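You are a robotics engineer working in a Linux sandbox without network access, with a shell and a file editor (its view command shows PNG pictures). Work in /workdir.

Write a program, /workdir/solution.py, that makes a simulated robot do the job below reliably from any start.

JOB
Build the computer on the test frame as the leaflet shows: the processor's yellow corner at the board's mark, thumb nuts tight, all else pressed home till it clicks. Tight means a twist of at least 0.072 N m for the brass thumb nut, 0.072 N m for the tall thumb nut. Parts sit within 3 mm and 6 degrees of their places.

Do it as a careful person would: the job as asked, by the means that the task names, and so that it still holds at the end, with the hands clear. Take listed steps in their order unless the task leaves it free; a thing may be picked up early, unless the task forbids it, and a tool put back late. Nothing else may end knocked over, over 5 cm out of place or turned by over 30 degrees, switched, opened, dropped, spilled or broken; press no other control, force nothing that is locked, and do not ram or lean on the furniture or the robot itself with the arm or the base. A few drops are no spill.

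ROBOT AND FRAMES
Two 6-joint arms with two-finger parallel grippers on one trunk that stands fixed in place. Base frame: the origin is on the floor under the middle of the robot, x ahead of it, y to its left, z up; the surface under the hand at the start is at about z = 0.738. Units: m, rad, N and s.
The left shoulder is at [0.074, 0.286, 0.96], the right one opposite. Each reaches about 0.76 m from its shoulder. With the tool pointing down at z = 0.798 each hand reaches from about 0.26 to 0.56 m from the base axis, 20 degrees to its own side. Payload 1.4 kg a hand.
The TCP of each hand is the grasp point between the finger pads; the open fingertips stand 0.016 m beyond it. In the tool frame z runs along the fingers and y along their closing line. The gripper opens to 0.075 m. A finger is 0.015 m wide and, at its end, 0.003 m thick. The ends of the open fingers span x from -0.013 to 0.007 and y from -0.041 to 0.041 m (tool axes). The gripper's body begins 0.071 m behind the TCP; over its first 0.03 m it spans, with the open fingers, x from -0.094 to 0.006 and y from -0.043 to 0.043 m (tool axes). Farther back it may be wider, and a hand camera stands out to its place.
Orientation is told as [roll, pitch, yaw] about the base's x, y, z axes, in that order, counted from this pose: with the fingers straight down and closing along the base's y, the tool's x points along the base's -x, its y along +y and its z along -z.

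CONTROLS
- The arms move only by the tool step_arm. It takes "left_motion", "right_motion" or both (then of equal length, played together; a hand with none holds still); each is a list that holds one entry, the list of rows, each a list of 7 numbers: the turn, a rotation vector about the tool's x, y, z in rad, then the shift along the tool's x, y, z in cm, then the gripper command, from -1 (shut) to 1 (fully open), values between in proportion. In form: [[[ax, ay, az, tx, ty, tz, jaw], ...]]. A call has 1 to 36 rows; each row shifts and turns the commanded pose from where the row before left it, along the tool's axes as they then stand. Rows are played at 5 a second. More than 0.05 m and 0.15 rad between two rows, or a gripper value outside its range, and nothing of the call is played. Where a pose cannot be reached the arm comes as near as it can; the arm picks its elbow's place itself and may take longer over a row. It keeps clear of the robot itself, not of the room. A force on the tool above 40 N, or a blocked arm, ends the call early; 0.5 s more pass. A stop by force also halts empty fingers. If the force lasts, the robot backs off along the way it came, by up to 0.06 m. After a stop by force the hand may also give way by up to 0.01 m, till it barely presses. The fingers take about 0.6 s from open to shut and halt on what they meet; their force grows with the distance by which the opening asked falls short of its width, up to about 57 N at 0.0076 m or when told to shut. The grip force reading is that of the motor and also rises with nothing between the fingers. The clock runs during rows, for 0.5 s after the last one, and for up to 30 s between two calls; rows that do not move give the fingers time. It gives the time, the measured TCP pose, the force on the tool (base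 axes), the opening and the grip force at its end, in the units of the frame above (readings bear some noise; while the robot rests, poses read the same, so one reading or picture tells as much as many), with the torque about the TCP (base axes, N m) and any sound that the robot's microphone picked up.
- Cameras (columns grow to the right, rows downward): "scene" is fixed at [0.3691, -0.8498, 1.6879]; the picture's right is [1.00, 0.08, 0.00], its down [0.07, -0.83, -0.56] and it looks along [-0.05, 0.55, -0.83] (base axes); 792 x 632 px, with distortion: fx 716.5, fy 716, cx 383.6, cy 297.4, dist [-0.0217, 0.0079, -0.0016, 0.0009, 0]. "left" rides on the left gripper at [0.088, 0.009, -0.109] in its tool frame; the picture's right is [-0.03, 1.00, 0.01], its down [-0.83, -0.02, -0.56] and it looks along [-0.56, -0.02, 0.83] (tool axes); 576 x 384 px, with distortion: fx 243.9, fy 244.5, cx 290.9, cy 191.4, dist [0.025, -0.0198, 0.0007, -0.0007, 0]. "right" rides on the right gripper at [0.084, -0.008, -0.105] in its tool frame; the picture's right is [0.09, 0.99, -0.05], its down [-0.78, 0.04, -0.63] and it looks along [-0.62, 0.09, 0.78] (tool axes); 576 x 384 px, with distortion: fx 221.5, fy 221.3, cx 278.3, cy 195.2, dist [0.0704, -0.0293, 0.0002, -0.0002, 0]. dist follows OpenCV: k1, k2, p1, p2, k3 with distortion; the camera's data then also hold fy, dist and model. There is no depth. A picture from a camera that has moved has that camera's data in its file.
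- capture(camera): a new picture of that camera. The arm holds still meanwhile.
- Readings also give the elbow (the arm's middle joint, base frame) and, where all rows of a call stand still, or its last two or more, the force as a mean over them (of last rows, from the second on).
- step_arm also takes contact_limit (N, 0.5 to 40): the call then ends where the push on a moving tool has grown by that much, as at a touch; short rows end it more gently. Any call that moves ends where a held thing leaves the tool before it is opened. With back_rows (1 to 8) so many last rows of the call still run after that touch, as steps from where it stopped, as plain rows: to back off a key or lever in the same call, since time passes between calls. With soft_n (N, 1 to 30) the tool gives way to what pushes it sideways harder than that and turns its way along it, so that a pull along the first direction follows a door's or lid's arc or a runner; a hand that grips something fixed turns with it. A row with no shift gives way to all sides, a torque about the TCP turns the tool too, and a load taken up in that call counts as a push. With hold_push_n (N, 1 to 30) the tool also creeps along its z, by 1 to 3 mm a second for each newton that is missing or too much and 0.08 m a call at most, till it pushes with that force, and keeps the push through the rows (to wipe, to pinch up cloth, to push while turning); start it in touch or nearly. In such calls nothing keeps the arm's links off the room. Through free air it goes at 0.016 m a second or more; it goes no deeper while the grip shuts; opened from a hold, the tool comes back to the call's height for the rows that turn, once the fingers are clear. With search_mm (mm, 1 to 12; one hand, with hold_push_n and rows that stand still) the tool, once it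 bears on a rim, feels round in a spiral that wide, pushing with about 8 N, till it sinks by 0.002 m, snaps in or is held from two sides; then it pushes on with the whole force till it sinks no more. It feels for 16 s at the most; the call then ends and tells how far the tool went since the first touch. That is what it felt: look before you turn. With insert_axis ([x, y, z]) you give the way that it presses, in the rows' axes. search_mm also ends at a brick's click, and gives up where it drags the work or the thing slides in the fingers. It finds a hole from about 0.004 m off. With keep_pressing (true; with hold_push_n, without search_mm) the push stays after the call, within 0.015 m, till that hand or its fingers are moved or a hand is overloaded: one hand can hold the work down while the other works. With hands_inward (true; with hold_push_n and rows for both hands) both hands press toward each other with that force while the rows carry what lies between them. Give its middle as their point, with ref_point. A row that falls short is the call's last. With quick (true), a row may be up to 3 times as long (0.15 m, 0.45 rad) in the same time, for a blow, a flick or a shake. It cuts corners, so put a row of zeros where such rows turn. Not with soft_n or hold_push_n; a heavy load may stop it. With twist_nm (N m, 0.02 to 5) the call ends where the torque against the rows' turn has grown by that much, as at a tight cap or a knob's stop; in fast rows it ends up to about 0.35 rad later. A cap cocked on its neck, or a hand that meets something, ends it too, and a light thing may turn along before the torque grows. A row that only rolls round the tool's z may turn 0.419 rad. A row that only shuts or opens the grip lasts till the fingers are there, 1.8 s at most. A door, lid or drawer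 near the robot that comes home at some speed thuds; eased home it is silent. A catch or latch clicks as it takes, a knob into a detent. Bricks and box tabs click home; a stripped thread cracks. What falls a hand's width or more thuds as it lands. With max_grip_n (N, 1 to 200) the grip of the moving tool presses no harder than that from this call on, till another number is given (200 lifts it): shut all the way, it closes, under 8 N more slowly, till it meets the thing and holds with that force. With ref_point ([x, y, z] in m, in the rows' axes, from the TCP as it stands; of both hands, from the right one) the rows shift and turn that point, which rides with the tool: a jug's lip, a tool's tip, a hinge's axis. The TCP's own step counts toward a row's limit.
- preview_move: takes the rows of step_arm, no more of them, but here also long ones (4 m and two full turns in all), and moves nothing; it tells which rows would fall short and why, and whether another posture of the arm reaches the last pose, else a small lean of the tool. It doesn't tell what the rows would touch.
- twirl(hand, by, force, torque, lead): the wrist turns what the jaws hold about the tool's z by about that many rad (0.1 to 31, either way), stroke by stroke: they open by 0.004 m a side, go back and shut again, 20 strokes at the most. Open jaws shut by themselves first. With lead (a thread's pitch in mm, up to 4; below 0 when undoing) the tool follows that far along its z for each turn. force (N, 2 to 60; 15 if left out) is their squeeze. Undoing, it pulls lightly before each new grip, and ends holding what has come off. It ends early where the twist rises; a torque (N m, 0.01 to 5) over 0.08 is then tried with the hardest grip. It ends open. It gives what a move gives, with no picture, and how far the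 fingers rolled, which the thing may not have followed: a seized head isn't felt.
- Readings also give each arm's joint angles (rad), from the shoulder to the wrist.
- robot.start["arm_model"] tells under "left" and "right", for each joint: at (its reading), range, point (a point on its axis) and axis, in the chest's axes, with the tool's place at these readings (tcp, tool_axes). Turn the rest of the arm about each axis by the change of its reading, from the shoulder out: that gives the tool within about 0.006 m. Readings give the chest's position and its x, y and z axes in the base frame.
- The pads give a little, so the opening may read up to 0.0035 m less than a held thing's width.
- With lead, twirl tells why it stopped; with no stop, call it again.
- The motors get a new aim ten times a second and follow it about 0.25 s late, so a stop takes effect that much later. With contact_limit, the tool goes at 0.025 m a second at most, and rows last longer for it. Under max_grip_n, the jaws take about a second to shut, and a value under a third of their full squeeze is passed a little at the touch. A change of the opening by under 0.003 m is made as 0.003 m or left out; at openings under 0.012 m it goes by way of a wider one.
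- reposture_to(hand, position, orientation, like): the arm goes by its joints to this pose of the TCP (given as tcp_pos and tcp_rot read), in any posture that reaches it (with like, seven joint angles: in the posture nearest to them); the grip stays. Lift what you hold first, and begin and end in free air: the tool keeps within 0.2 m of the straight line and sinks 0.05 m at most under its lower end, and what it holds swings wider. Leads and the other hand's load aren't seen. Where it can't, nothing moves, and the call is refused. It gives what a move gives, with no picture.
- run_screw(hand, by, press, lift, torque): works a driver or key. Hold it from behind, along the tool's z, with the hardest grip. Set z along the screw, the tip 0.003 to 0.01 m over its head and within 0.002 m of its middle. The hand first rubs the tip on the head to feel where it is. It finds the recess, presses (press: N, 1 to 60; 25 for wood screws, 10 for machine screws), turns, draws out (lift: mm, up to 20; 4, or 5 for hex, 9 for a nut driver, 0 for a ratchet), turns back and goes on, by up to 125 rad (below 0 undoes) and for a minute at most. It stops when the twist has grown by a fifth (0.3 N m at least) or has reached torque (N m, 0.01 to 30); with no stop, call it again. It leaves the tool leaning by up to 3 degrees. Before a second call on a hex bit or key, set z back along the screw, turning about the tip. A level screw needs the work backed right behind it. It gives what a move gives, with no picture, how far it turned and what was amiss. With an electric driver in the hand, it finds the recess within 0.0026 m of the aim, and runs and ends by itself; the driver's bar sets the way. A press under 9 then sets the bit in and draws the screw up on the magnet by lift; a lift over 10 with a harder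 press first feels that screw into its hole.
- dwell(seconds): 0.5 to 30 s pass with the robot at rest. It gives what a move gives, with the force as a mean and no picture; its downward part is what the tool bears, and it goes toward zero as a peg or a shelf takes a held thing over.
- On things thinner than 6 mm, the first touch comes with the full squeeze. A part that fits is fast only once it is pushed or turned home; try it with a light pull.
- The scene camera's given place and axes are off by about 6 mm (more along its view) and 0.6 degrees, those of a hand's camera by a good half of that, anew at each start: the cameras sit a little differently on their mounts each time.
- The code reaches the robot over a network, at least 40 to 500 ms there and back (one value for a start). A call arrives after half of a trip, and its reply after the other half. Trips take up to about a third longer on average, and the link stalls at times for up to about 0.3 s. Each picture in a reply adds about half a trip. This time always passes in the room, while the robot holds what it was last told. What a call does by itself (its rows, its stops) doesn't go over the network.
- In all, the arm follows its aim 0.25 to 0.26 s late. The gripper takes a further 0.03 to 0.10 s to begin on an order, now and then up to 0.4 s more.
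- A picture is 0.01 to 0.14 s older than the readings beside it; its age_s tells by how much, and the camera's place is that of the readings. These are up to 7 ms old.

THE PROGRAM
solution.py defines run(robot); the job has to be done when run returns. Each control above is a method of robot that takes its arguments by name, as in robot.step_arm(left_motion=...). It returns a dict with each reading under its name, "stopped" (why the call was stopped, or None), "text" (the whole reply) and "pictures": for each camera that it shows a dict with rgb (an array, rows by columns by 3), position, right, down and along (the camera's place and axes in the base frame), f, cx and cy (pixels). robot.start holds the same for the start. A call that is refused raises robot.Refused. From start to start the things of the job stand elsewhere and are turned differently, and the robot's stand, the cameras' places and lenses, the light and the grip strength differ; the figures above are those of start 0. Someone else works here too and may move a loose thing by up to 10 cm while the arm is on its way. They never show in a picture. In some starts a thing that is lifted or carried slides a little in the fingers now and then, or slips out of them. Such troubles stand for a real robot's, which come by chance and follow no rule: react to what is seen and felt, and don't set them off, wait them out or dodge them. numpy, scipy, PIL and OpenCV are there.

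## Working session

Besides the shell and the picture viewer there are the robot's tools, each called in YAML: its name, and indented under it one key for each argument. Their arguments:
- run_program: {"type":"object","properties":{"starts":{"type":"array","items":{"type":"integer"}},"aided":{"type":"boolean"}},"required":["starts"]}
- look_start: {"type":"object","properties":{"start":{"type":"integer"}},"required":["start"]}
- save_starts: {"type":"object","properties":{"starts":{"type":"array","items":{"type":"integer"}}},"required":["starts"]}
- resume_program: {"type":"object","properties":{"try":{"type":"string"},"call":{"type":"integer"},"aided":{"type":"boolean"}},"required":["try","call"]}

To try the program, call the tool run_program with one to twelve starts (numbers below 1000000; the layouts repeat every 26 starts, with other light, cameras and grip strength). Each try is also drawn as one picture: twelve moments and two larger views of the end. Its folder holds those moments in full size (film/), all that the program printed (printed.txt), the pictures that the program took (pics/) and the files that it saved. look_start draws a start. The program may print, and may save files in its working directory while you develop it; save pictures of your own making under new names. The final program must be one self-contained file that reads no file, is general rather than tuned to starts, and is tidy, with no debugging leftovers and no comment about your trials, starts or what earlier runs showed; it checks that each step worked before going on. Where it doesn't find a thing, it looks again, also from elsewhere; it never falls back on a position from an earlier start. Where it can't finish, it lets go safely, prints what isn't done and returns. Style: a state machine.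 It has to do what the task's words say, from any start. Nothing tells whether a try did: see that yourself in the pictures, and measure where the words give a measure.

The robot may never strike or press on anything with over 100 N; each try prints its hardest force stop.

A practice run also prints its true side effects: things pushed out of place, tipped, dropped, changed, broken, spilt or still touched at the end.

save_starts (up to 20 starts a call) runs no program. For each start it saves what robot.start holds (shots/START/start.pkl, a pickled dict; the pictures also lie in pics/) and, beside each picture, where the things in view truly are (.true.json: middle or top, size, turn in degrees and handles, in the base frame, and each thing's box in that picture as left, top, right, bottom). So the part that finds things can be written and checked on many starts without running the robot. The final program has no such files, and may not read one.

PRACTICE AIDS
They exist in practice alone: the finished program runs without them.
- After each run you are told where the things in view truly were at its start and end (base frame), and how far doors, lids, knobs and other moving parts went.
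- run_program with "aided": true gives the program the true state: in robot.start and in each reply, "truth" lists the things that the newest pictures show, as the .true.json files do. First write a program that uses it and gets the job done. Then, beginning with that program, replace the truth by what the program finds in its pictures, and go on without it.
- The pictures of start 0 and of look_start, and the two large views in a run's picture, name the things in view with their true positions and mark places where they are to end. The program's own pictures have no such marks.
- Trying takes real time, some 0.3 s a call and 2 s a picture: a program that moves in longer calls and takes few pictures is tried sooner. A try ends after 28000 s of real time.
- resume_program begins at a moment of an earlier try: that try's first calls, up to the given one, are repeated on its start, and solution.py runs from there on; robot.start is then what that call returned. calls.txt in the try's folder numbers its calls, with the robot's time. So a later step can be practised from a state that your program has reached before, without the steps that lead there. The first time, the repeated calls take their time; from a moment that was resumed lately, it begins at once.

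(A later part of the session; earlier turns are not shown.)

View /workdir/v/a.png

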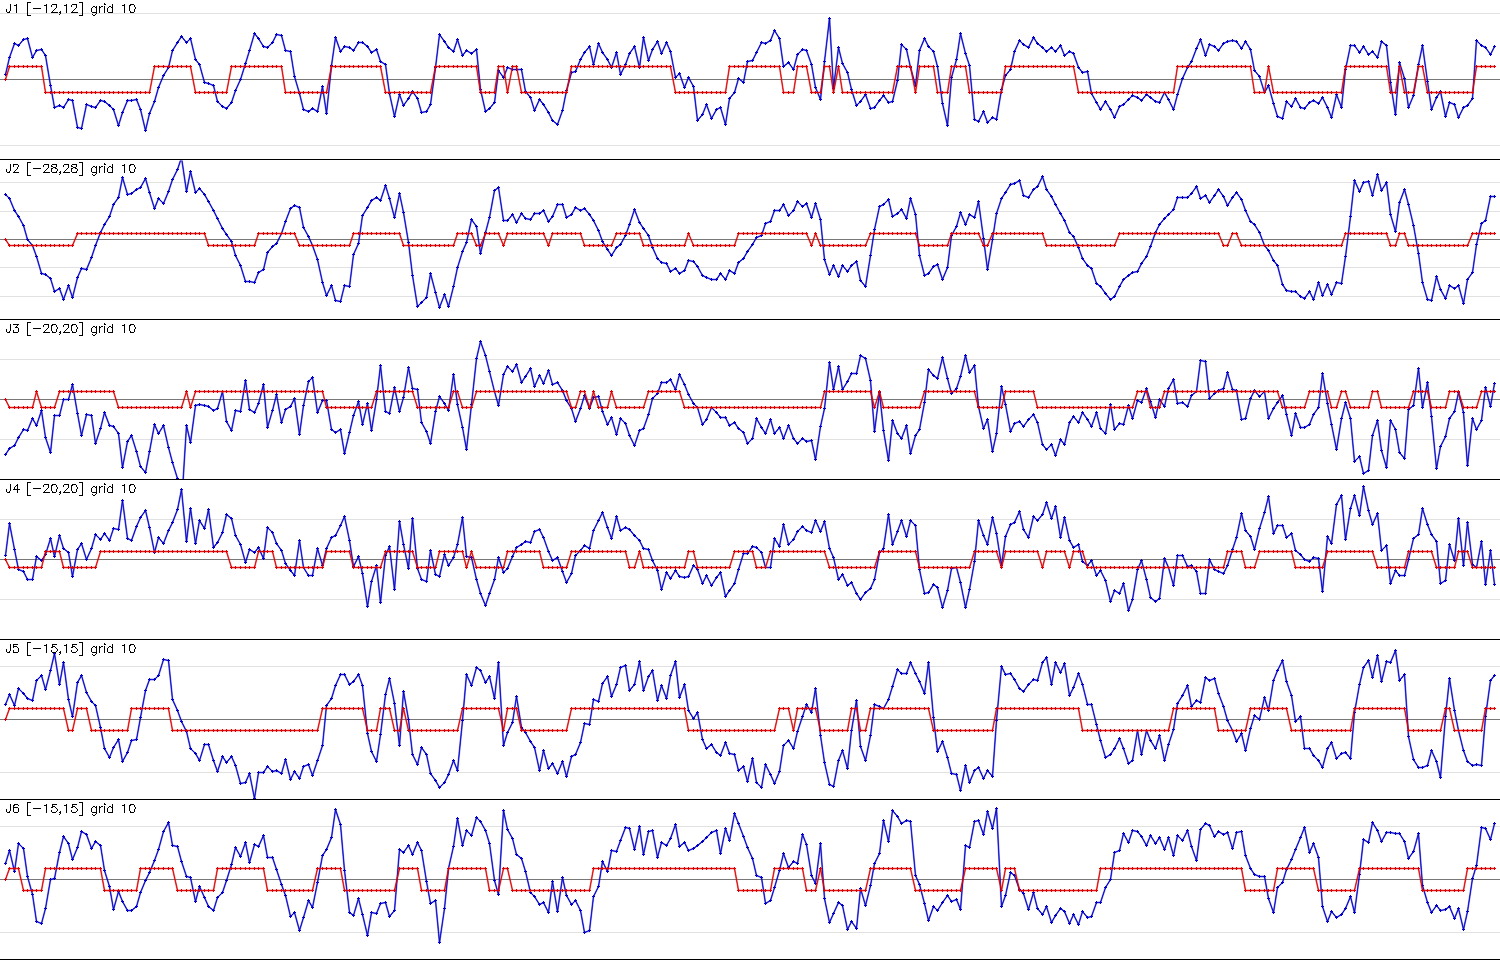

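```bash
cd /workdir && ls -la . src dev tools data && wc -l src/* dev/*
```

```text
.:
total 52
drwxr-xr-x 11 agent agent 4096 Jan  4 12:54 .
drwxr-xr-x 22 root  root  4096 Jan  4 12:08 ..
drwxr-xr-x  2 agent agent 4096 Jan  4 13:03 data
drwxr-xr-x  3 agent agent 4096 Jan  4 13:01 dev
drwxr-xr-x  2 agent agent 4096 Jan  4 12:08 pics
drwxr-xr-x 18 agent agent 4096 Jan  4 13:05 runs
drwxr-xr-x 31 agent agent 4096 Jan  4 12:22 shots
-rw-r--r--  1 agent agent  641 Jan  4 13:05 solution.py
drwxr-xr-x  2 agent agent 4096 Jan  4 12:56 src
drwxr-xr-x  3 agent agent 4096 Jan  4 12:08 start0
drwxr-xr-x  3 agent agent 4096 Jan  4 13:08 tools
drwxr-xr-x  2 agent agent 4096 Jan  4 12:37 v

data:
total 320
drwxr-xr-x  2 agent agent  4096 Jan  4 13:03 .
drwxr-xr-x 11 agent agent  4096 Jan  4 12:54 ..
-rw-r--r--  1 agent agent  5149 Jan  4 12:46 board.pkl
-rw-r--r--  1 agent agent   225 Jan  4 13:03 brass.pkl
-rw-r--r--  1 agent agent 86549 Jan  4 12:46 cal0.pkl
-rw-r--r--  1 agent agent 86236 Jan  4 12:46 cal23.pkl
-rw-r--r--  1 agent agent 86859 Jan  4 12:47 cal6.pkl
-rw-r--r--  1 agent agent   547 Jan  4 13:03 card.pkl
-rw-r--r--  1 agent agent   316 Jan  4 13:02 cpu_on.pkl
-rw-r--r--  1 agent agent   202 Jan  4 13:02 fan.pkl
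-rw-r--r--  1 agent agent   515 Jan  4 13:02 frame.pkl
-rw-r--r--  1 agent agent   319 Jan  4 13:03 guard.pkl
-rw-r--r--  1 agent agent   418 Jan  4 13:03 ram.pkl
-rw-r--r--  1 agent agent   320 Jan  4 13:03 sink.pkl
-rw-r--r--  1 agent agent   345 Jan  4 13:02 ssd.pkl
-rw-r--r--  1 agent agent   225 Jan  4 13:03 tall.pkl

dev:
total 52
drwxr-xr-x  3 agent agent 4096 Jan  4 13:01 .
drwxr-xr-x 11 agent agent 4096 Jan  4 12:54 ..
drwxr-xr-x  2 agent agent 4096 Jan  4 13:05 __pycache__
-rw-r--r--  1 agent agent 7711 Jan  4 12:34 base0.py
-rw-r--r--  1 agent agent  178 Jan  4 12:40 core.py
-rw-r--r--  1 agent agent 5068 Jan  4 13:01 exp.py
-rw-r--r--  1 agent agent 4004 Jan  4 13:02 fitpart.py
-rw-r--r--  1 agent agent 3282 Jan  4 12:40 mfit.py
-rw-r--r--  1 agent agent 8557 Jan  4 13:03 pmodels.py

src:
total 48
drwxr-xr-x  2 agent agent  4096 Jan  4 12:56 .
drwxr-xr-x 11 agent agent  4096 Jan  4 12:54 ..
-rw-r--r--  1 agent agent  1966 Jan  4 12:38 a_geometry.py
-rw-r--r--  1 agent agent  5418 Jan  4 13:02 b_solids.py
-rw-r--r--  1 agent agent 10454 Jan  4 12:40 d_vision.py
-rw-r--r--  1 agent agent  2806 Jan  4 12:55 e_kinematics.py
-rw-r--r--  1 agent agent  3060 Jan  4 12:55 f_estimate.py
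-rw-r--r--  1 agent agent  7870 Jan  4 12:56 g_arm.py

tools:
total 36
drwxr-xr-x  3 agent agent 4096 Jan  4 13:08 .
drwxr-xr-x 11 agent agent 4096 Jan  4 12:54 ..
drwxr-xr-x  2 agent agent 4096 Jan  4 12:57 __pycache__
-rw-r--r--  1 agent agent 1476 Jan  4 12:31 draw.py
-rw-r--r--  1 agent agent  584 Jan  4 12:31 lv.py
-rw-r--r--  1 agent agent  726 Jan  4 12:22 mont.py
-rw-r--r--  1 agent agent 1207 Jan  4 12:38 ortho.py
-rw-r--r--  1 agent agent 1012 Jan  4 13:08 plot.py
-rw-r--r--  1 agent agent  333 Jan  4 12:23 truth.py
     77 src/a_geometry.py
    117 src/b_solids.py
    192 src/d_vision.py
     64 src/e_kinematics.py
     92 src/f_estimate.py
    160 src/g_arm.py
      0 dev/__pycache__
    162 dev/base0.py
      4 dev/core.py
     76 dev/exp.py
     65 dev/fitpart.py
     56 dev/mfit.py
    131 dev/pmodels.py
   1196 totalwc: dev/__pycache__: Is a directory
```

```bash
cd /workdir && cat src/a_geometry.py src/b_solids.py src/d_vision.py
```

```text
import itertools

import cv2
import numpy as np
from scipy.spatial.transform import Rotation

# ---------------------------------------------------------------------------------------------
# Poses
# ---------------------------------------------------------------------------------------------

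MM = 1e-3
DEG = np.pi / 180
UP = np.array([0.0, 0.0, 1.0])


def turn(axis, angle):
    """Pose(s) turned about the x (0), y (1) or z (2) axis."""
    angle = np.asarray(angle, float)
    T = np.tile(np.eye(4), angle.shape + (1, 1))
    i, j = (axis + 1) % 3, (axis + 2) % 3
    T[..., i, i] = T[..., j, j] = np.cos(angle)
    T[..., j, i] = np.sin(angle)
    T[..., i, j] = -T[..., j, i]
    return T


def shift(offset):
    """Pose(s) shifted by a vector."""
    offset = np.asarray(offset, float)
    T = np.tile(np.eye(4), offset.shape[:-1] + (1, 1))
    T[..., :3, 3] = offset
    return T


def pose(axes, place):
    T = shift(place)
    T[..., :3, :3] = axes
    return T


def inverse(T):
    axes = np.swapaxes(T[..., :3, :3], -1, -2)
    return pose(axes, -(axes @ T[..., :3, 3:])[..., 0])


def apply(T, points):
    """Points (n x 3) carried by pose(s) T."""
    return points @ np.swapaxes(T[..., :3, :3], -1, -2) + T[..., None, :3, 3]


def from_twist(twist):
    """Pose from a rotation vector followed by a shift."""
    return pose(cv2.Rodrigues(np.array(twist[:3], float))[0], twist[3:])


def to_twist(T):
    return np.concatenate([Rotation.from_matrix(T[..., :3, :3]).as_rotvec(), T[..., :3, 3]], -1)


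def skew(v):
    return np.array([[0, -v[2], v[1]], [v[2], 0, -v[0]], [-v[1], v[0], 0]])


def adjoint(T):
    """Matrix that takes a small twist in T's own axes to the axes in which T is given."""
    A = np.zeros((6, 6))
    A[:3, :3] = A[3:, 3:] = T[:3, :3]
    A[3:, :3] = skew(T[:3, 3]) @ T[:3, :3]
    return A


def norm(v):
    return np.sqrt(np.sum(np.square(v), -1))


def unit(v):
    return v / np.maximum(norm(v), 1e-12)[..., None]


# ---------------------------------------------------------------------------------------------
# Shapes made of convex solids, and what a ray meets on them
# ---------------------------------------------------------------------------------------------

# Material: log brightness against the table, log red/green, log blue/green; then their spreads.
PALETTE = {
    "table": (0.0, 0.18, -0.35, 0.30, 0.04, 0.06),
    "green": (-0.65, -0.85, -0.35, 0.35, 0.35, 0.12),
    "black": (-1.30, 0.00, 0.00, 0.45, 0.08, 0.12),
    "slate": (-0.75, -0.03, 0.10, 0.35, 0.08, 0.10),
    "white": (0.10, 0.02, 0.00, 0.30, 0.07, 0.09),
    "grey": (-0.15, 0.00, 0.04, 0.30, 0.07, 0.09),
    "steel": (-0.20, 0.02, -0.03, 0.55, 0.10, 0.14),
    "mirror": (-0.45, -0.10, -0.20, 0.55, 0.35, 0.20),
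    "yellow": (0.00, 0.28, -1.10, 0.35, 0.10, 0.35),
    "brass": (-0.40, 0.35, -1.20, 0.50, 0.13, 0.40),
    "copper": (-0.50, 0.80, -0.60, 0.60, 0.30, 0.30),
    "red": (-0.70, 0.85, -0.10, 0.35, 0.25, 0.12),
    "blue": (-0.55, -0.45, 0.50, 0.35, 0.25, 0.18),
    "shade": (-0.90, 0.15, -0.25, 0.45, 0.10, 0.20),
    "finger": (-1.00, 0.03, -0.05, 0.40, 0.08, 0.12),
}
MATERIAL = {name: k for k, name in enumerate(PALETTE)}


class Solid:
    """Convex body between two rings of corners (mm)."""

    def __init__(self, lower, upper, material, smooth=False):
        self.corners = np.vstack([lower, upper]) * MM
        self.material, self.smooth = material, smooth

    def faces(self):
        n = len(self.corners) // 2
        sides = [[k, (k + 1) % n, n + (k + 1) % n, n + k] for k in range(n)]
        return sides + [list(range(n)), list(range(n, 2 * n))]

    def edges(self):
        """Rows of two corners, the two faces that meet there, and whether the edge is sharp."""
        n = len(self.corners) // 2
        for k in range(n):
            yield k, (k + 1) % n, k, n, True
            yield n + k, n + (k + 1) % n, k, n + 1, True
            yield k, n + k, k, (k - 1) % n, not self.smooth


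def prism(outline, z, material):
    rings = [[(x, y, level) for x, y in outline] for level in z]
    return Solid(*rings, material)


def box(x, y, z, material):
    """Each of x, y and z is a range, or a half size about zero."""
    x, y, z = ((-v, v) if np.isscalar(v) else v for v in (x, y, z))
    return prism([(x[0], y[0]), (x[1], y[0]), (x[1], y[1]), (x[0], y[1])], z, material)


def rod(x, y, radius, z, material, sides=12):
    """Upright cylinder, or a cone where two radii are given."""
    angles = np.arange(sides) * 2 * np.pi / sides
    rings = [[(x + r * np.cos(a), y + r * np.sin(a), level) for a in angles]
             for r, level in zip(np.broadcast_to(radius, 2), z)]
    return Solid(*rings, material, smooth=True)


def about(middle, half):
    return middle - half, middle + half


class Shape:
    """The faces and edges of several solids, laid out for casting many rays at once."""

    def __init__(self, solids):
        self.solids = solids
        planes, owner, ends, sides, sharp = [], [], [], [], []
        for number, solid in enumerate(solids):
            first, middle = len(planes), solid.corners.mean(0)
            for face in solid.faces():
                ring = solid.corners[face]
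                normal = unit(np.cross(ring - ring[0], np.roll(ring, -1, 0) - ring[0]).sum(0))
                normal *= np.sign(normal @ (ring.mean(0) - middle))
                planes.append([*normal, normal @ ring.mean(0)])
                owner.append(number)
            for a, b, one, other, is_sharp in solid.edges():
                ends.append(solid.corners[[a, b]])
                sides.append([first + one, first + other])
                sharp.append(is_sharp)
        self.normals, self.offsets = np.array(planes)[:, :3], np.array(planes)[:, 3]
        self.owner = np.array(owner)
        self.material = np.array([MATERIAL[s.material] for s in solids])[self.owner]
        self.ends, self.sides, self.sharp = np.array(ends), np.array(sides), np.array(sharp)
        self.corners = np.vstack([s.corners for s in solids])
        self.low, self.high = self.corners.min(0), self.corners.max(0)
        self.middle = (self.low + self.high) / 2
        self.radius = norm(self.corners - self.middle).max()

    def cast(self, eye, rays):
        """Nearness (1 / distance in ray lengths, 0 for a miss) and number of the face each ray meets."""
        room = self.offsets - self.normals @ eye
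        front = room < 0
        count = len(self.solids)
        usable = (np.bincount(self.owner[front], minlength=count) > 0)[self.owner]
        scaled = (self.normals / np.where(abs(room) < 1e-9, 1e-9, room)[:, None]).astype(np.float32)
        rays = rays.astype(np.float32)
        fronts, backs = np.flatnonzero(front), np.flatnonzero(~front & usable)
        if not len(fronts) or not len(rays):
            return np.zeros(len(rays)), np.zeros(len(rays), int)
        groups = [np.flatnonzero(np.diff(self.owner[f], prepend=-1)) for f in (fronts, backs)]
        crossing = rays @ scaled[fronts].T
        enter = np.minimum.reduceat(crossing, groups[0], axis=1)
        leave = np.maximum.reduceat(rays @ scaled[backs].T, groups[1], axis=1)
        enter[enter <= np.maximum(leave, 0)] = 0
        nearest = self.owner[fronts[groups[0]]][enter.argmax(1)]
        crossing[self.owner[fronts] != nearest[:, None]] = np.inf
        return enter.max(1), fronts[crossing.argmin(1)]


# ---------------------------------------------------------------------------------------------
# Pictures, and fitting a shape's edges to them
# ---------------------------------------------------------------------------------------------

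def colour_features(rgb):
    r, g, b = np.moveaxis(np.log(np.maximum(rgb, 0) + np.float32(8)), -1, 0)
    return np.stack([np.log(np.maximum(rgb, 0).mean(-1) + np.float32(8)), r - g, b - g], -1)


class View:
    """An undistorted picture. Poses handed to its methods are in the camera's axes."""

    def __init__(self, picture):
        self.focal = np.array([picture["f"], picture["fy"]])
        self.centre = np.array([picture["cx"], picture["cy"]])
        self.size = np.array(picture["rgb"].shape[1::-1])
        lens = np.array([[self.focal[0], 0, self.centre[0]], [0, self.focal[1], self.centre[1]], [0, 0, 1]])
        u, v = cv2.initUndistortRectifyMap(lens, np.array(picture["dist"]), None, lens,
                                           tuple(map(int, self.size)), cv2.CV_32FC1)
        self.rgb = cv2.remap(picture["rgb"].astype(np.float32), u, v, cv2.INTER_CUBIC,
                             borderMode=cv2.BORDER_REPLICATE)
        self.valid = (u > 3) & (v > 4) & (u < self.size[0] - 4) & (v < self.size[1] - 4)
        self.palette = np.array(list(PALETTE.values()), np.float32)

    def project(self, points):
        return points[..., :2] / np.maximum(points[..., 2:], 1e-3) * self.focal + self.centre

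    def rays(self, pixels):
        flat = (pixels - self.centre) / self.focal
        return np.concatenate([flat, np.ones_like(flat[..., :1])], -1)

    def cells(self, pixels):
        """Row and column indices of pixels, kept within the picture."""
        whole = np.clip(pixels + 0.5, 0, self.size - 1).astype(int)
        return whole[..., 1], whole[..., 0]

    def sample(self, pixels):
        return cv2.remap(self.rgb, pixels.astype(np.float32), None, cv2.INTER_LINEAR,
                         borderMode=cv2.BORDER_REPLICATE)

    def likeness(self, features, material):
        """Log likelihood of colours under a material, against a colour that may be anything."""
        entry = self.palette[material]
        distance = np.square((features - entry[..., :3]) / entry[..., 3:]).sum(-1)
        return np.log(0.12 / entry[..., 3:].prod(-1)) - 4 * np.log1p(distance / 5)

    def cast(self, bodies, pixels):
        """For each pixel: which of the (shape, pose) bodies shows there (-1: none), its face and material."""
        rays = self.rays(pixels.reshape(-1, 2))
        nearest, body = np.zeros(len(rays)), np.full(len(rays), -1)
        face, material = np.zeros(len(rays), int), np.zeros(len(rays), int)
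        directions = unit(rays)
        for number, (shape, T) in enumerate(bodies):
            middle = T[:3, :3] @ shape.middle + T[:3, 3]
            near = np.flatnonzero(middle @ middle - np.square(directions @ middle) < shape.radius ** 2)
            if len(near):
                nearness, met = shape.cast(inverse(T)[:3, 3], rays[near] @ T[:3, :3])
                nearer = nearness > nearest[near]
                k = near[nearer]
                nearest[k], body[k], face[k] = nearness[nearer], number, met[nearer]
                material[k] = shape.material[met[nearer]]
        return tuple(a.reshape(pixels.shape[:-1]) for a in (body, face, material))


class Outline:
    """Points on the edges of a shape that show in a view, each with the picture's edges near it."""

    def __init__(self, view, shape, T, others, reach, limit=450):
        self.view = view
        self.spread_points(shape, T, limit)
        if len(self.points):
            self.keep_clear_points(shape, T, others)
        if len(self.points):
            self.find_edges(reach)

    def select(self, keep):
        for name in ("points", "pixels", "normals", "edge", "along"):
            setattr(self, name, getattr(self, name)[keep])

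    def spread_points(self, shape, T, limit):
        view = self.view
        front = (shape.normals @ inverse(T)[:3, 3] > shape.offsets)[shape.sides]
        edges = np.flatnonzero((front.any(1) & shape.sharp) | (front[:, 0] != front[:, 1]))
        ends = apply(T, shape.ends[edges])
        ahead = ends[:, :, 2].min(1) > 0.01
        edges, ends = edges[ahead], ends[ahead]
        spans = np.diff(view.project(ends), axis=1)[:, 0]
        lengths = np.minimum(norm(spans), 500)
        total = np.cumsum(lengths)
        self.spacing = max(1.5, lengths.sum() / (2 * limit))
        stations = np.arange(self.spacing / 2, lengths.sum(), self.spacing)
        k = np.minimum(np.searchsorted(total, stations), len(edges) - 1)
        share = 1 - (total[k] - stations) / lengths[k]
        self.along = share * ends[k, 0, 2] / (share * ends[k, 0, 2] + (1 - share) * ends[k, 1, 2])
        self.edge = edges[k]
        a, b = shape.ends[self.edge, 0], shape.ends[self.edge, 1]
        self.points = a + (b - a) * self.along[:, None]
        self.pixels = view.project(apply(T, self.points))
        self.normals = unit(spans[k]) @ np.array([[0, 1.0], [-1.0, 0]])
        self.select(view.valid[view.cells(self.pixels)])

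    def keep_clear_points(self, shape, T, others):
        """Drop points that are hidden, lie on a seam, or have another edge right beside them."""
        probes = self.pixels[:, None] + np.array([-1.9, -0.15, 0.15, 1.9])[:, None] * self.normals[:, None]
        body, face, material = self.view.cast([(shape, T), *others], probes)
        face = np.where(body == 0, face, 0)
        own = (body == 0) & (shape.owner[face] == shape.owner[shape.sides[self.edge, :1]])
        alike = material[:, 1] == material[:, 2]
        flush = (body[:, 1] == body[:, 2]) & ((shape.normals[face[:, 1]] * shape.normals[face[:, 2]]).sum(1) > 0.8)
        clean = (material[:, 0] == material[:, 1]) & (material[:, 2] == material[:, 3])
        broad = (face[:, 0] == face[:, 1]) & (face[:, 2] == face[:, 3])
        keep = (own[:, 1] | own[:, 2]) & clean & ~(alike & (flush | ~broad))
        self.select(keep)
        self.materials = material[keep, 1:3]
        self.outward = own[keep, 1].astype(float) - own[keep, 2]
        self.trust = np.where(alike[keep] | (self.materials == MATERIAL["mirror"]).any(1), 0.25, 1.0)

    def find_edges(self, reach):
        """The few likeliest edges across each point: their offsets (px) and how well they suit."""
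        view = self.view
        offsets = np.arange(-int(reach) - 3, int(reach) + 4)
        line = self.pixels[:, None] + offsets[:, None] * self.normals[:, None]
        beside = (self.normals @ np.array([[0, 1.0], [-1.0, 0]]))[:, None]
        rgb = (view.sample(line - beside) + view.sample(line) + view.sample(line + beside)) / 3
        slope = norm(rgb[:, 2:] - rgb[:, :-2])
        before, here, after = slope[:, :-2], slope[:, 1:-1], slope[:, 2:]
        features = colour_features(rgb)
        one, other = (view.likeness(features, self.materials[:, k, None]) for k in (0, 1))
        leaning = np.clip(one - other, -3, 3)
        suits = 1 / (1 + np.exp(leaning[:, 4:] - leaning[:, :-4]))
        for side in (one[:, :-4], other[:, 4:]):
            suits *= 0.3 + 0.7 / (1 + np.exp(-side - 1))
        contrast = here / (rgb[:, 2:-2].mean(-1) + 25)
        merit = suits * contrast ** 2 / (contrast ** 2 + 0.15 ** 2) * ((here >= before) & (here > after))
        place = offsets[2:-2] + np.clip(0.5 * (after - before) / np.maximum(2 * here - before - after, 1e-6), -1, 1)
        best = np.argsort(-merit, axis=1)[:, :4]
        self.offsets, self.merit = np.take_along_axis(place, best, 1), np.take_along_axis(merit, best, 1)

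    def pull(self, T, blur):
        """How far the picture's edges lie from the points at pose T (px), and how sure each is."""
        moved = ((self.view.project(apply(T, self.points)) - self.pixels) * self.normals).sum(1)
        misses = self.offsets - moved[:, None]
        votes = self.merit * np.exp(-0.5 * np.square(misses / blur))
        total = votes.sum(1)
        return (votes * misses).sum(1) / (total + 1e-9), total / (total + 0.15)

    def motion(self, T):
        """Pixels that each point moves across its edge for a twist of the shape in its own axes."""
        seen = apply(T, self.points)
        across = self.normals * self.view.focal / seen[:, 2:]
        direction = np.c_[across, -(across * seen[:, :2]).sum(1) / seen[:, 2]] @ T[:3, :3]
        return np.c_[np.cross(self.points, direction), direction]

    def weights(self, sure):
        """Points on one edge err together, so a long edge counts for little more than a short one."""
        company = np.minimum(np.bincount(self.edge, sure)[self.edge], 50 / self.spacing)
        return sure * self.trust / (0.3 ** 2 + company * 0.2 ** 2)

    def equations(self, T, blur):
        """Normal equations for a twist of the pose. The outline as a whole may look a little fat or thin."""
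        miss, sure = self.pull(T, blur)
        rows = np.c_[self.motion(T), self.outward]
        weighted = rows.T * self.weights(sure) / max(1.0, blur)
        H, g = weighted @ rows, weighted @ miss
        link = H[:6, 6] / (H[6, 6] + 1 / 0.2 ** 2)
        return H[:6, :6] - np.outer(link, H[6, :6]), g[:6] - link * g[6]

    def agreement(self, T):
        """Share of the outline that the picture bears out."""
        return float(self.pull(T, 0.8)[1] @ self.trust / (self.trust.sum() + 2))


class Fit:
    """Pose of a shape in a view, refined from a guess with a given spread (covariance of its twist)."""

    def __init__(self, view, shape, guess, spread, others=(), reaches=(8, 4, 2)):
        self.pose, self.information, self.quality, self.length = guess, np.zeros((6, 6)), 0.0, 0.0
        self.gradient = np.zeros(6)
        prior = np.linalg.inv(spread)
        for reach in reaches:
            self.outline = Outline(view, shape, self.pose, others, reach, 450 if reach < 4 else 250)
            if len(self.outline.points) < 6:
                return
            for blur in np.geomspace(0.6 * reach, max(0.2 * reach, 0.6), 5):
                H, g = self.outline.equations(self.pose, blur)
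                step = np.linalg.solve(H + prior, g - prior @ to_twist(inverse(guess) @ self.pose))
                self.pose = self.pose @ from_twist(step)
        self.information, self.gradient = H, g - H @ step
        self.quality = self.outline.agreement(self.pose)
        self.length = self.outline.trust.sum() * self.outline.spacing
```

```bash
cd /workdir && cat src/e_kinematics.py src/f_estimate.py src/g_arm.py
```

```text
# ---------------------------------------------------------------------------------------------
# Arm kinematics
# ---------------------------------------------------------------------------------------------

SHOULDER = {"left": np.array([0.06, 0.3, 0.96]), "right": np.array([0.06, -0.3, 0.96])}
LINKS = [(0, 0, 0), (0.02, 0, 0), (0, 0, 0.264), (0.245, 0, 0.06), (0, 0, -0.074), (0, 0, 0)]
AXES = [2, 1, 1, 1, 0, 2]
DOWN = turn(1, np.pi)
WRIST_TO_TOOL = shift((-0.044, 0, -0.1663)) @ DOWN
LOWEST = np.array([-2.58, -1.536, -1.536, -3.107, -1.536, -2.059])
HIGHEST = np.array([2.58, 2.059, 1.483, -0.035, 1.536, 2.059])
STIFFNESS = np.array([80.0, 80.0, 80.0, 10.0, 10.0, 10.0])
LINK_MASSES = [(1, 1.47, (0, 0, 0.13)), (2, 0.98, (0.12, 0, 0.055)), (3, 0.47, (0, 0, -0.05)),
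               (4, 0.4, (0, 0, 0)), (5, 0.75, (0, 0, -0.07))]


def link_poses(hand, q):
    """Poses of the six links and of the tool."""
    poses = [shift(SHOULDER[hand])]
    for k in range(6):
        poses.append(poses[-1] @ shift(LINKS[k]) @ turn(AXES[k], q[..., k]))
    return poses[1:] + [poses[-1] @ WRIST_TO_TOOL]


def tool_pose(hand, q):
    return link_poses(hand, q)[-1]


def joints_for(hand, T):
    """Joint angles for tool pose(s), and the room (rad) left to the nearest limit."""
    wrist = T @ inverse(WRIST_TO_TOOL)
    x, y, z = np.moveaxis(wrist[..., :3, 3] - SHOULDER[hand], -1, 0)
    swing = np.arctan2(y, x)
    M = turn(2, -swing) @ wrist
    pitch = np.arctan2(M[..., 0, 2], M[..., 2, 2])
    out, up = np.hypot(x, y) - 0.02 + 0.074 * np.sin(pitch), z + 0.074 * np.cos(pitch)
    upper, fore = 0.264, np.hypot(0.245, 0.06)
    cosine = (out ** 2 + up ** 2 - upper ** 2 - fore ** 2) / (2 * upper * fore)
    bend = np.arccos(np.clip(cosine, -1, 1))
    lift = np.arctan2(out, up) - np.arctan2(fore * np.sin(bend), upper + fore * np.cos(bend))
    elbow = bend - np.arctan2(0.245, 0.06)
    q = np.stack([swing, lift, elbow, pitch - lift - elbow, np.arcsin(np.clip(-M[..., 1, 2], -1, 1)),
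                  np.arctan2(M[..., 1, 0], M[..., 1, 1])], -1)
    stretch = bend - 0.15 - np.maximum(cosine - 1, 0)
    return q, np.minimum(np.minimum(q - LOWEST, HIGHEST - q).min(-1), stretch)


def jacobian(hand, q):
    """Twist of the tool, in its own axes, for a turn of each joint."""
    poses = link_poses(hand, q)
    return np.stack([adjoint(inverse(poses[6]) @ poses[k])[:, AXES[k]] for k in range(6)], 1)


def gravity_torques(hand, q):
    poses = link_poses(hand, q)
    torques = np.zeros(6)
    for link, mass, middle in LINK_MASSES:
        place = poses[link][:3] @ (*middle, 1)
        for k in range(1, link + 1):
            lever, axis = place - poses[k][:3, 3], poses[k][:3, AXES[k]]
            torques[k] += 9.81 * mass * (lever[0] * axis[1] - lever[1] * axis[0])
    return torques


# ---------------------------------------------------------------------------------------------
# One Kalman filter for all that is uncertain: the arms' errors, the cameras and the things
# ---------------------------------------------------------------------------------------------

def spread(degrees, millimetres):
    """Covariance of a twist."""
    return np.diag(np.r_[np.broadcast_to(degrees, 3) * DEG, np.broadcast_to(millimetres, 3) * MM] ** 2)


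class Placed:
    """A pose T together with J, the twist that it makes for a change of the filter's unknowns."""

    def __init__(self, T, J):
        self.T, self.J = T, J

    def __matmul__(self, other):
        if not isinstance(other, Placed):
            other = Placed(other, 0)
        return Placed(self.T @ other.T, adjoint(inverse(other.T)) @ self.J + other.J)

    def inverse(self):
        return Placed(inverse(self.T), -adjoint(self.T) @ self.J)


class Unknown:
    """Some numbers that the filter estimates."""

    def __init__(self, belief, value, sigma):
        self.belief, self.value = belief, np.array(value, float)
        self.rows = slice(belief.used, belief.used + len(value))
        self.J = np.eye(belief.SIZE)[self.rows]
        belief.used += len(value)
        belief.unknowns.append(self)
        self.loosen(np.diag(np.broadcast_to(sigma, len(value))) ** 2)

    def correct(self, change):
        self.value = self.value + change

    def loosen(self, covariance):
        self.belief.P[self.rows, self.rows] += covariance

    def derive(self, J):
        """From now on these numbers' errors are J times the errors of the present unknowns."""
        P = self.belief.P
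        P[self.rows] = J @ P
        P[:, self.rows] = P @ J.T


class UnknownPose(Unknown):
    def __init__(self, belief, T, covariance):
        super().__init__(belief, np.zeros(6), 0.0)
        self.T = T
        self.loosen(covariance)

    def correct(self, change):
        self.T = self.T @ from_twist(change)

    def placed(self):
        return Placed(self.T, self.J)

    def assign(self, placed, covariance):
        self.T = placed.T
        self.derive(placed.J)
        self.loosen(covariance)


class Belief:
    SIZE = 200

    def __init__(self):
        self.P = np.zeros((self.SIZE, self.SIZE))
        self.unknowns, self.used = [], 0

    def certain(self, T):
        return Placed(T, np.zeros((6, self.SIZE)))

    def covariance(self, J):
        return J @ self.P @ J.T

    def surprise(self, J, miss, information):
        """Squared distance, in spreads, of a measurement from what was expected."""
        return miss @ np.linalg.solve(np.eye(len(J)) + information @ self.covariance(J), information @ miss)

    def update(self, J, miss, information):
        gain = self.P @ J.T @ np.linalg.solve(np.eye(len(J)) + information @ self.covariance(J), information)
        change = gain @ miss
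        self.P -= gain @ (J @ self.P)
        self.P = (self.P + self.P.T) / 2
        for unknown in self.unknowns:
            unknown.correct(change[unknown.rows])


# ---------------------------------------------------------------------------------------------
# One arm: where it truly is, and how to move it against its friction
# ---------------------------------------------------------------------------------------------

FULL_OPENING = 0.075
ROW_SHIFT, ROW_TURN, ROWS_PER_CALL = 0.045, 0.135, 36


class Setback(Exception):
    """A step did not work out and has to be tried again."""


def camera_pose(picture):
    u, _, v = np.linalg.svd(np.c_[picture["right"], picture["down"], picture["along"]])
    return pose(u @ v, picture["position"])


def between(A, B, shares):
    """Poses on the straight way from A to B."""
    twist = to_twist(inverse(A) @ B)
    return np.array([A @ from_twist(twist * share) for share in shares])


class Arm:
    """q holds the angles that the motors read. All poses passed in or out are true ones."""

    UNFORESEEN = np.array([1.6, 0.7, 0.8, 1.1, 1.0, 0.8]) * 1e-3

    def __init__(self, robot, hand, belief):
        self.robot, self.hand, self.belief = robot, hand, belief
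        self.base = UnknownPose(belief, shift(SHOULDER[hand]), spread((0.7, 0.7, 0.05), 2.5))
        self.mount = UnknownPose(belief, np.eye(4), spread(0.4, 4.0))
        self.offsets = Unknown(belief, np.zeros(6), [0.015, 0.015, 0.015, 0.035, 0.035, 0.035])
        self.sag = Unknown(belief, np.array([0, 0.8, 0.8, 5, 3, 0]) * 1e-3, np.array([0, 0.4, 0.5, 2, 3, 0]) * 1e-3)
        self.lash = Unknown(belief, np.array([2.8, 1.2, 0.1, 0.3, 0.8, 0.8]) * 1e-3, 0.5e-3)
        self.unforeseen = Unknown(belief, np.zeros(6), self.UNFORESEEN)
        self.side, self.bias, self.band_gain = np.zeros(6), np.zeros(6), np.ones(6)
        self.q, self.heard = None, ""
        self.take(robot.start)
        self.command, self.jaws = self.reading, FULL_OPENING
        self.told_mount = inverse(self.reading) @ camera_pose(robot.capture(camera=hand)["pictures"][hand])
        self.mount.T = self.told_mount

    def take(self, reply):
        hand = self.hand
        self.reply, self.opening = reply, reply[hand + "_opening"]
        self.heard += reply["text"]
        axes = Rotation.from_euler("xyz", reply[hand + "_tcp_rot"]).as_matrix()
        self.take_reading(pose(axes, reply[hand + "_tcp_pos"]) @ DOWN)

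    def take_reading(self, reading):
        self.reading, q = reading, joints_for(self.hand, reading)[0]
        if self.q is not None:
            moved = q - self.q
            self.side = np.clip(self.side + moved / 0.004, -1, 1)
            kept = np.exp(-abs(moved) / np.array([0.02, 0.15, 0.15, 0.15, 0.15, 0.15]))
            self.unforeseen.value *= kept
            self.unforeseen.derive(kept[:, None] * self.unforeseen.J)
            self.unforeseen.loosen(np.diag((1 - kept ** 2) * self.UNFORESEEN ** 2))
        self.q = q

    def errors(self, q, side):
        """True angles less read ones."""
        return (self.offsets.value + self.sag.value * gravity_torques(self.hand, q)
                - self.lash.value * side + self.unforeseen.value)

    def footing(self):
        return self.base.placed() @ shift(-SHOULDER[self.hand])

    def tool(self):
        true = self.q + self.errors(self.q, self.side)
        J = (self.offsets.J + gravity_torques(self.hand, self.q)[:, None] * self.sag.J
             - self.side[:, None] * self.lash.J + self.unforeseen.J)
        return self.footing() @ Placed(tool_pose(self.hand, true), jacobian(self.hand, true) @ J)

    def camera(self):
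        return self.tool() @ self.mount.placed()

    def room(self, T):
        """Read angles (roughly) for pose(s) T, and the room left to the arm's limits."""
        q, room = joints_for(self.hand, inverse(self.footing().T) @ T)
        q = q - self.offsets.value
        return q, np.minimum(room, np.minimum(q - LOWEST, HIGHEST - q).min(-1))

    def band(self, q):
        """How far the command has to lead a joint to keep it sliding."""
        load = abs(gravity_torques(self.hand, q))
        return (np.array([3.8, 2.0, 1.0, 6.5, 7.5, 7.0]) + np.array([0, 1.1, 1.0, 1.0, 1.0, 0]) * load) * 1e-3

    def send(self, commands, **options):
        """Play rows that take the commanded pose through these joint angles."""
        aims, last = [], joints_for(self.hand, self.command)[0]
        for q in commands:
            for count in itertools.count(1):
                poses = tool_pose(self.hand, np.linspace(last, q, count + 1))
                steps = to_twist(inverse(poses[:-1]) @ poses[1:])
                if norm(steps[:, :3]).max() < ROW_TURN and norm(steps[:, 3:]).max() < ROW_SHIFT:
                    break
            aims += list(poses[1:])
            last = q
        for first in range(0, len(aims), ROWS_PER_CALL):
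            rows = []
            for aim in aims[first:first + ROWS_PER_CALL]:
                step = to_twist(inverse(self.command) @ aim)
                step = np.r_[step[:3].round(3), step[3:].round(4)]
                self.command = self.command @ from_twist(step)
                rows.append([*step[:3].tolist(), *(step[3:] * 100).tolist(), float(2 * self.jaws / FULL_OPENING - 1)])
            self.take(self.robot.step_arm(**{self.hand + "_motion": [rows]}, **options))
            if self.reply["stopped"] or "out of reach" in self.reply["text"]:
                print("STOPPED", self.reply["text"][:400])
                self.command = self.reading
                raise Setback(f"the {self.hand} arm was stopped: {self.reply['stopped'] or 'out of reach'}")

    def follow(self, poses, push=None, free=True):
        """Go through poses, one a row. push: per pose, the wrench (tool axes) that the hand is to exert."""
        angles = joints_for(self.hand, inverse(self.footing().T) @ np.array(poses))[0]
        last, side = self.q + self.errors(self.q, self.side), self.side
        lead = joints_for(self.hand, self.command)[0] - self.q - self.bias
        strain = np.clip(lead / (self.band(self.q) * self.band_gain), -1, 1)
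        commands, travel = [], np.zeros(6)
        for k, true in enumerate(angles):
            step, last = true - last, true
            travel = np.where(step * travel < 0, 0, travel) + step
            strain, side = (np.clip(state + step / 0.0015, -1, 1) for state in (strain, side))
            q = true - self.errors(true, side)
            command = q + self.bias + self.band(q) * self.band_gain * strain
            if push is not None:
                command += jacobian(self.hand, true).T @ push[k] / STIFFNESS
            commands.append(np.clip(command, LOWEST + 0.005, HIGHEST - 0.005))
        self.send(commands)
        if free and push is None:
            miss = np.clip(q - self.q, -0.03, 0.03) * (abs(strain) > 0.99)
            self.bias += 0.5 * miss
            far = abs(travel) > 0.02
            self.band_gain = np.clip(self.band_gain + 0.1 * far * np.clip(miss * strain / self.band(q), -1, 1), 0.5, 1.8)

    def line(self, T, step=0.02, **options):
        here = self.tool().T
        twist = to_twist(inverse(here) @ T)
        count = int(max(norm(twist[3:]) / step, norm(twist[:3]) / (5 * step))) + 1
        self.follow(between(here, T, np.arange(1, count + 1) / count), **options)

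    def settle(self, T, within=0.5 * MM, tries=6):
        for _ in range(tries):
            here = self.tool().T
            miss = here[:3, 3] - T[:3, 3]
            if norm(miss * (1, 1, 0.5)) < within and norm(to_twist(inverse(here) @ T)[:3]) < 0.01:
                return
            self.follow([T])

    def grip(self, opening, force=200):
        self.jaws = float(np.clip(opening, 0, FULL_OPENING))
        self.send([joints_for(self.hand, self.command)[0]], max_grip_n=force)

    def capture(self):
        picture = self.robot.capture(camera=self.hand)["pictures"][self.hand]
        self.take_reading(camera_pose(picture) @ inverse(self.told_mount))
        return picture
```

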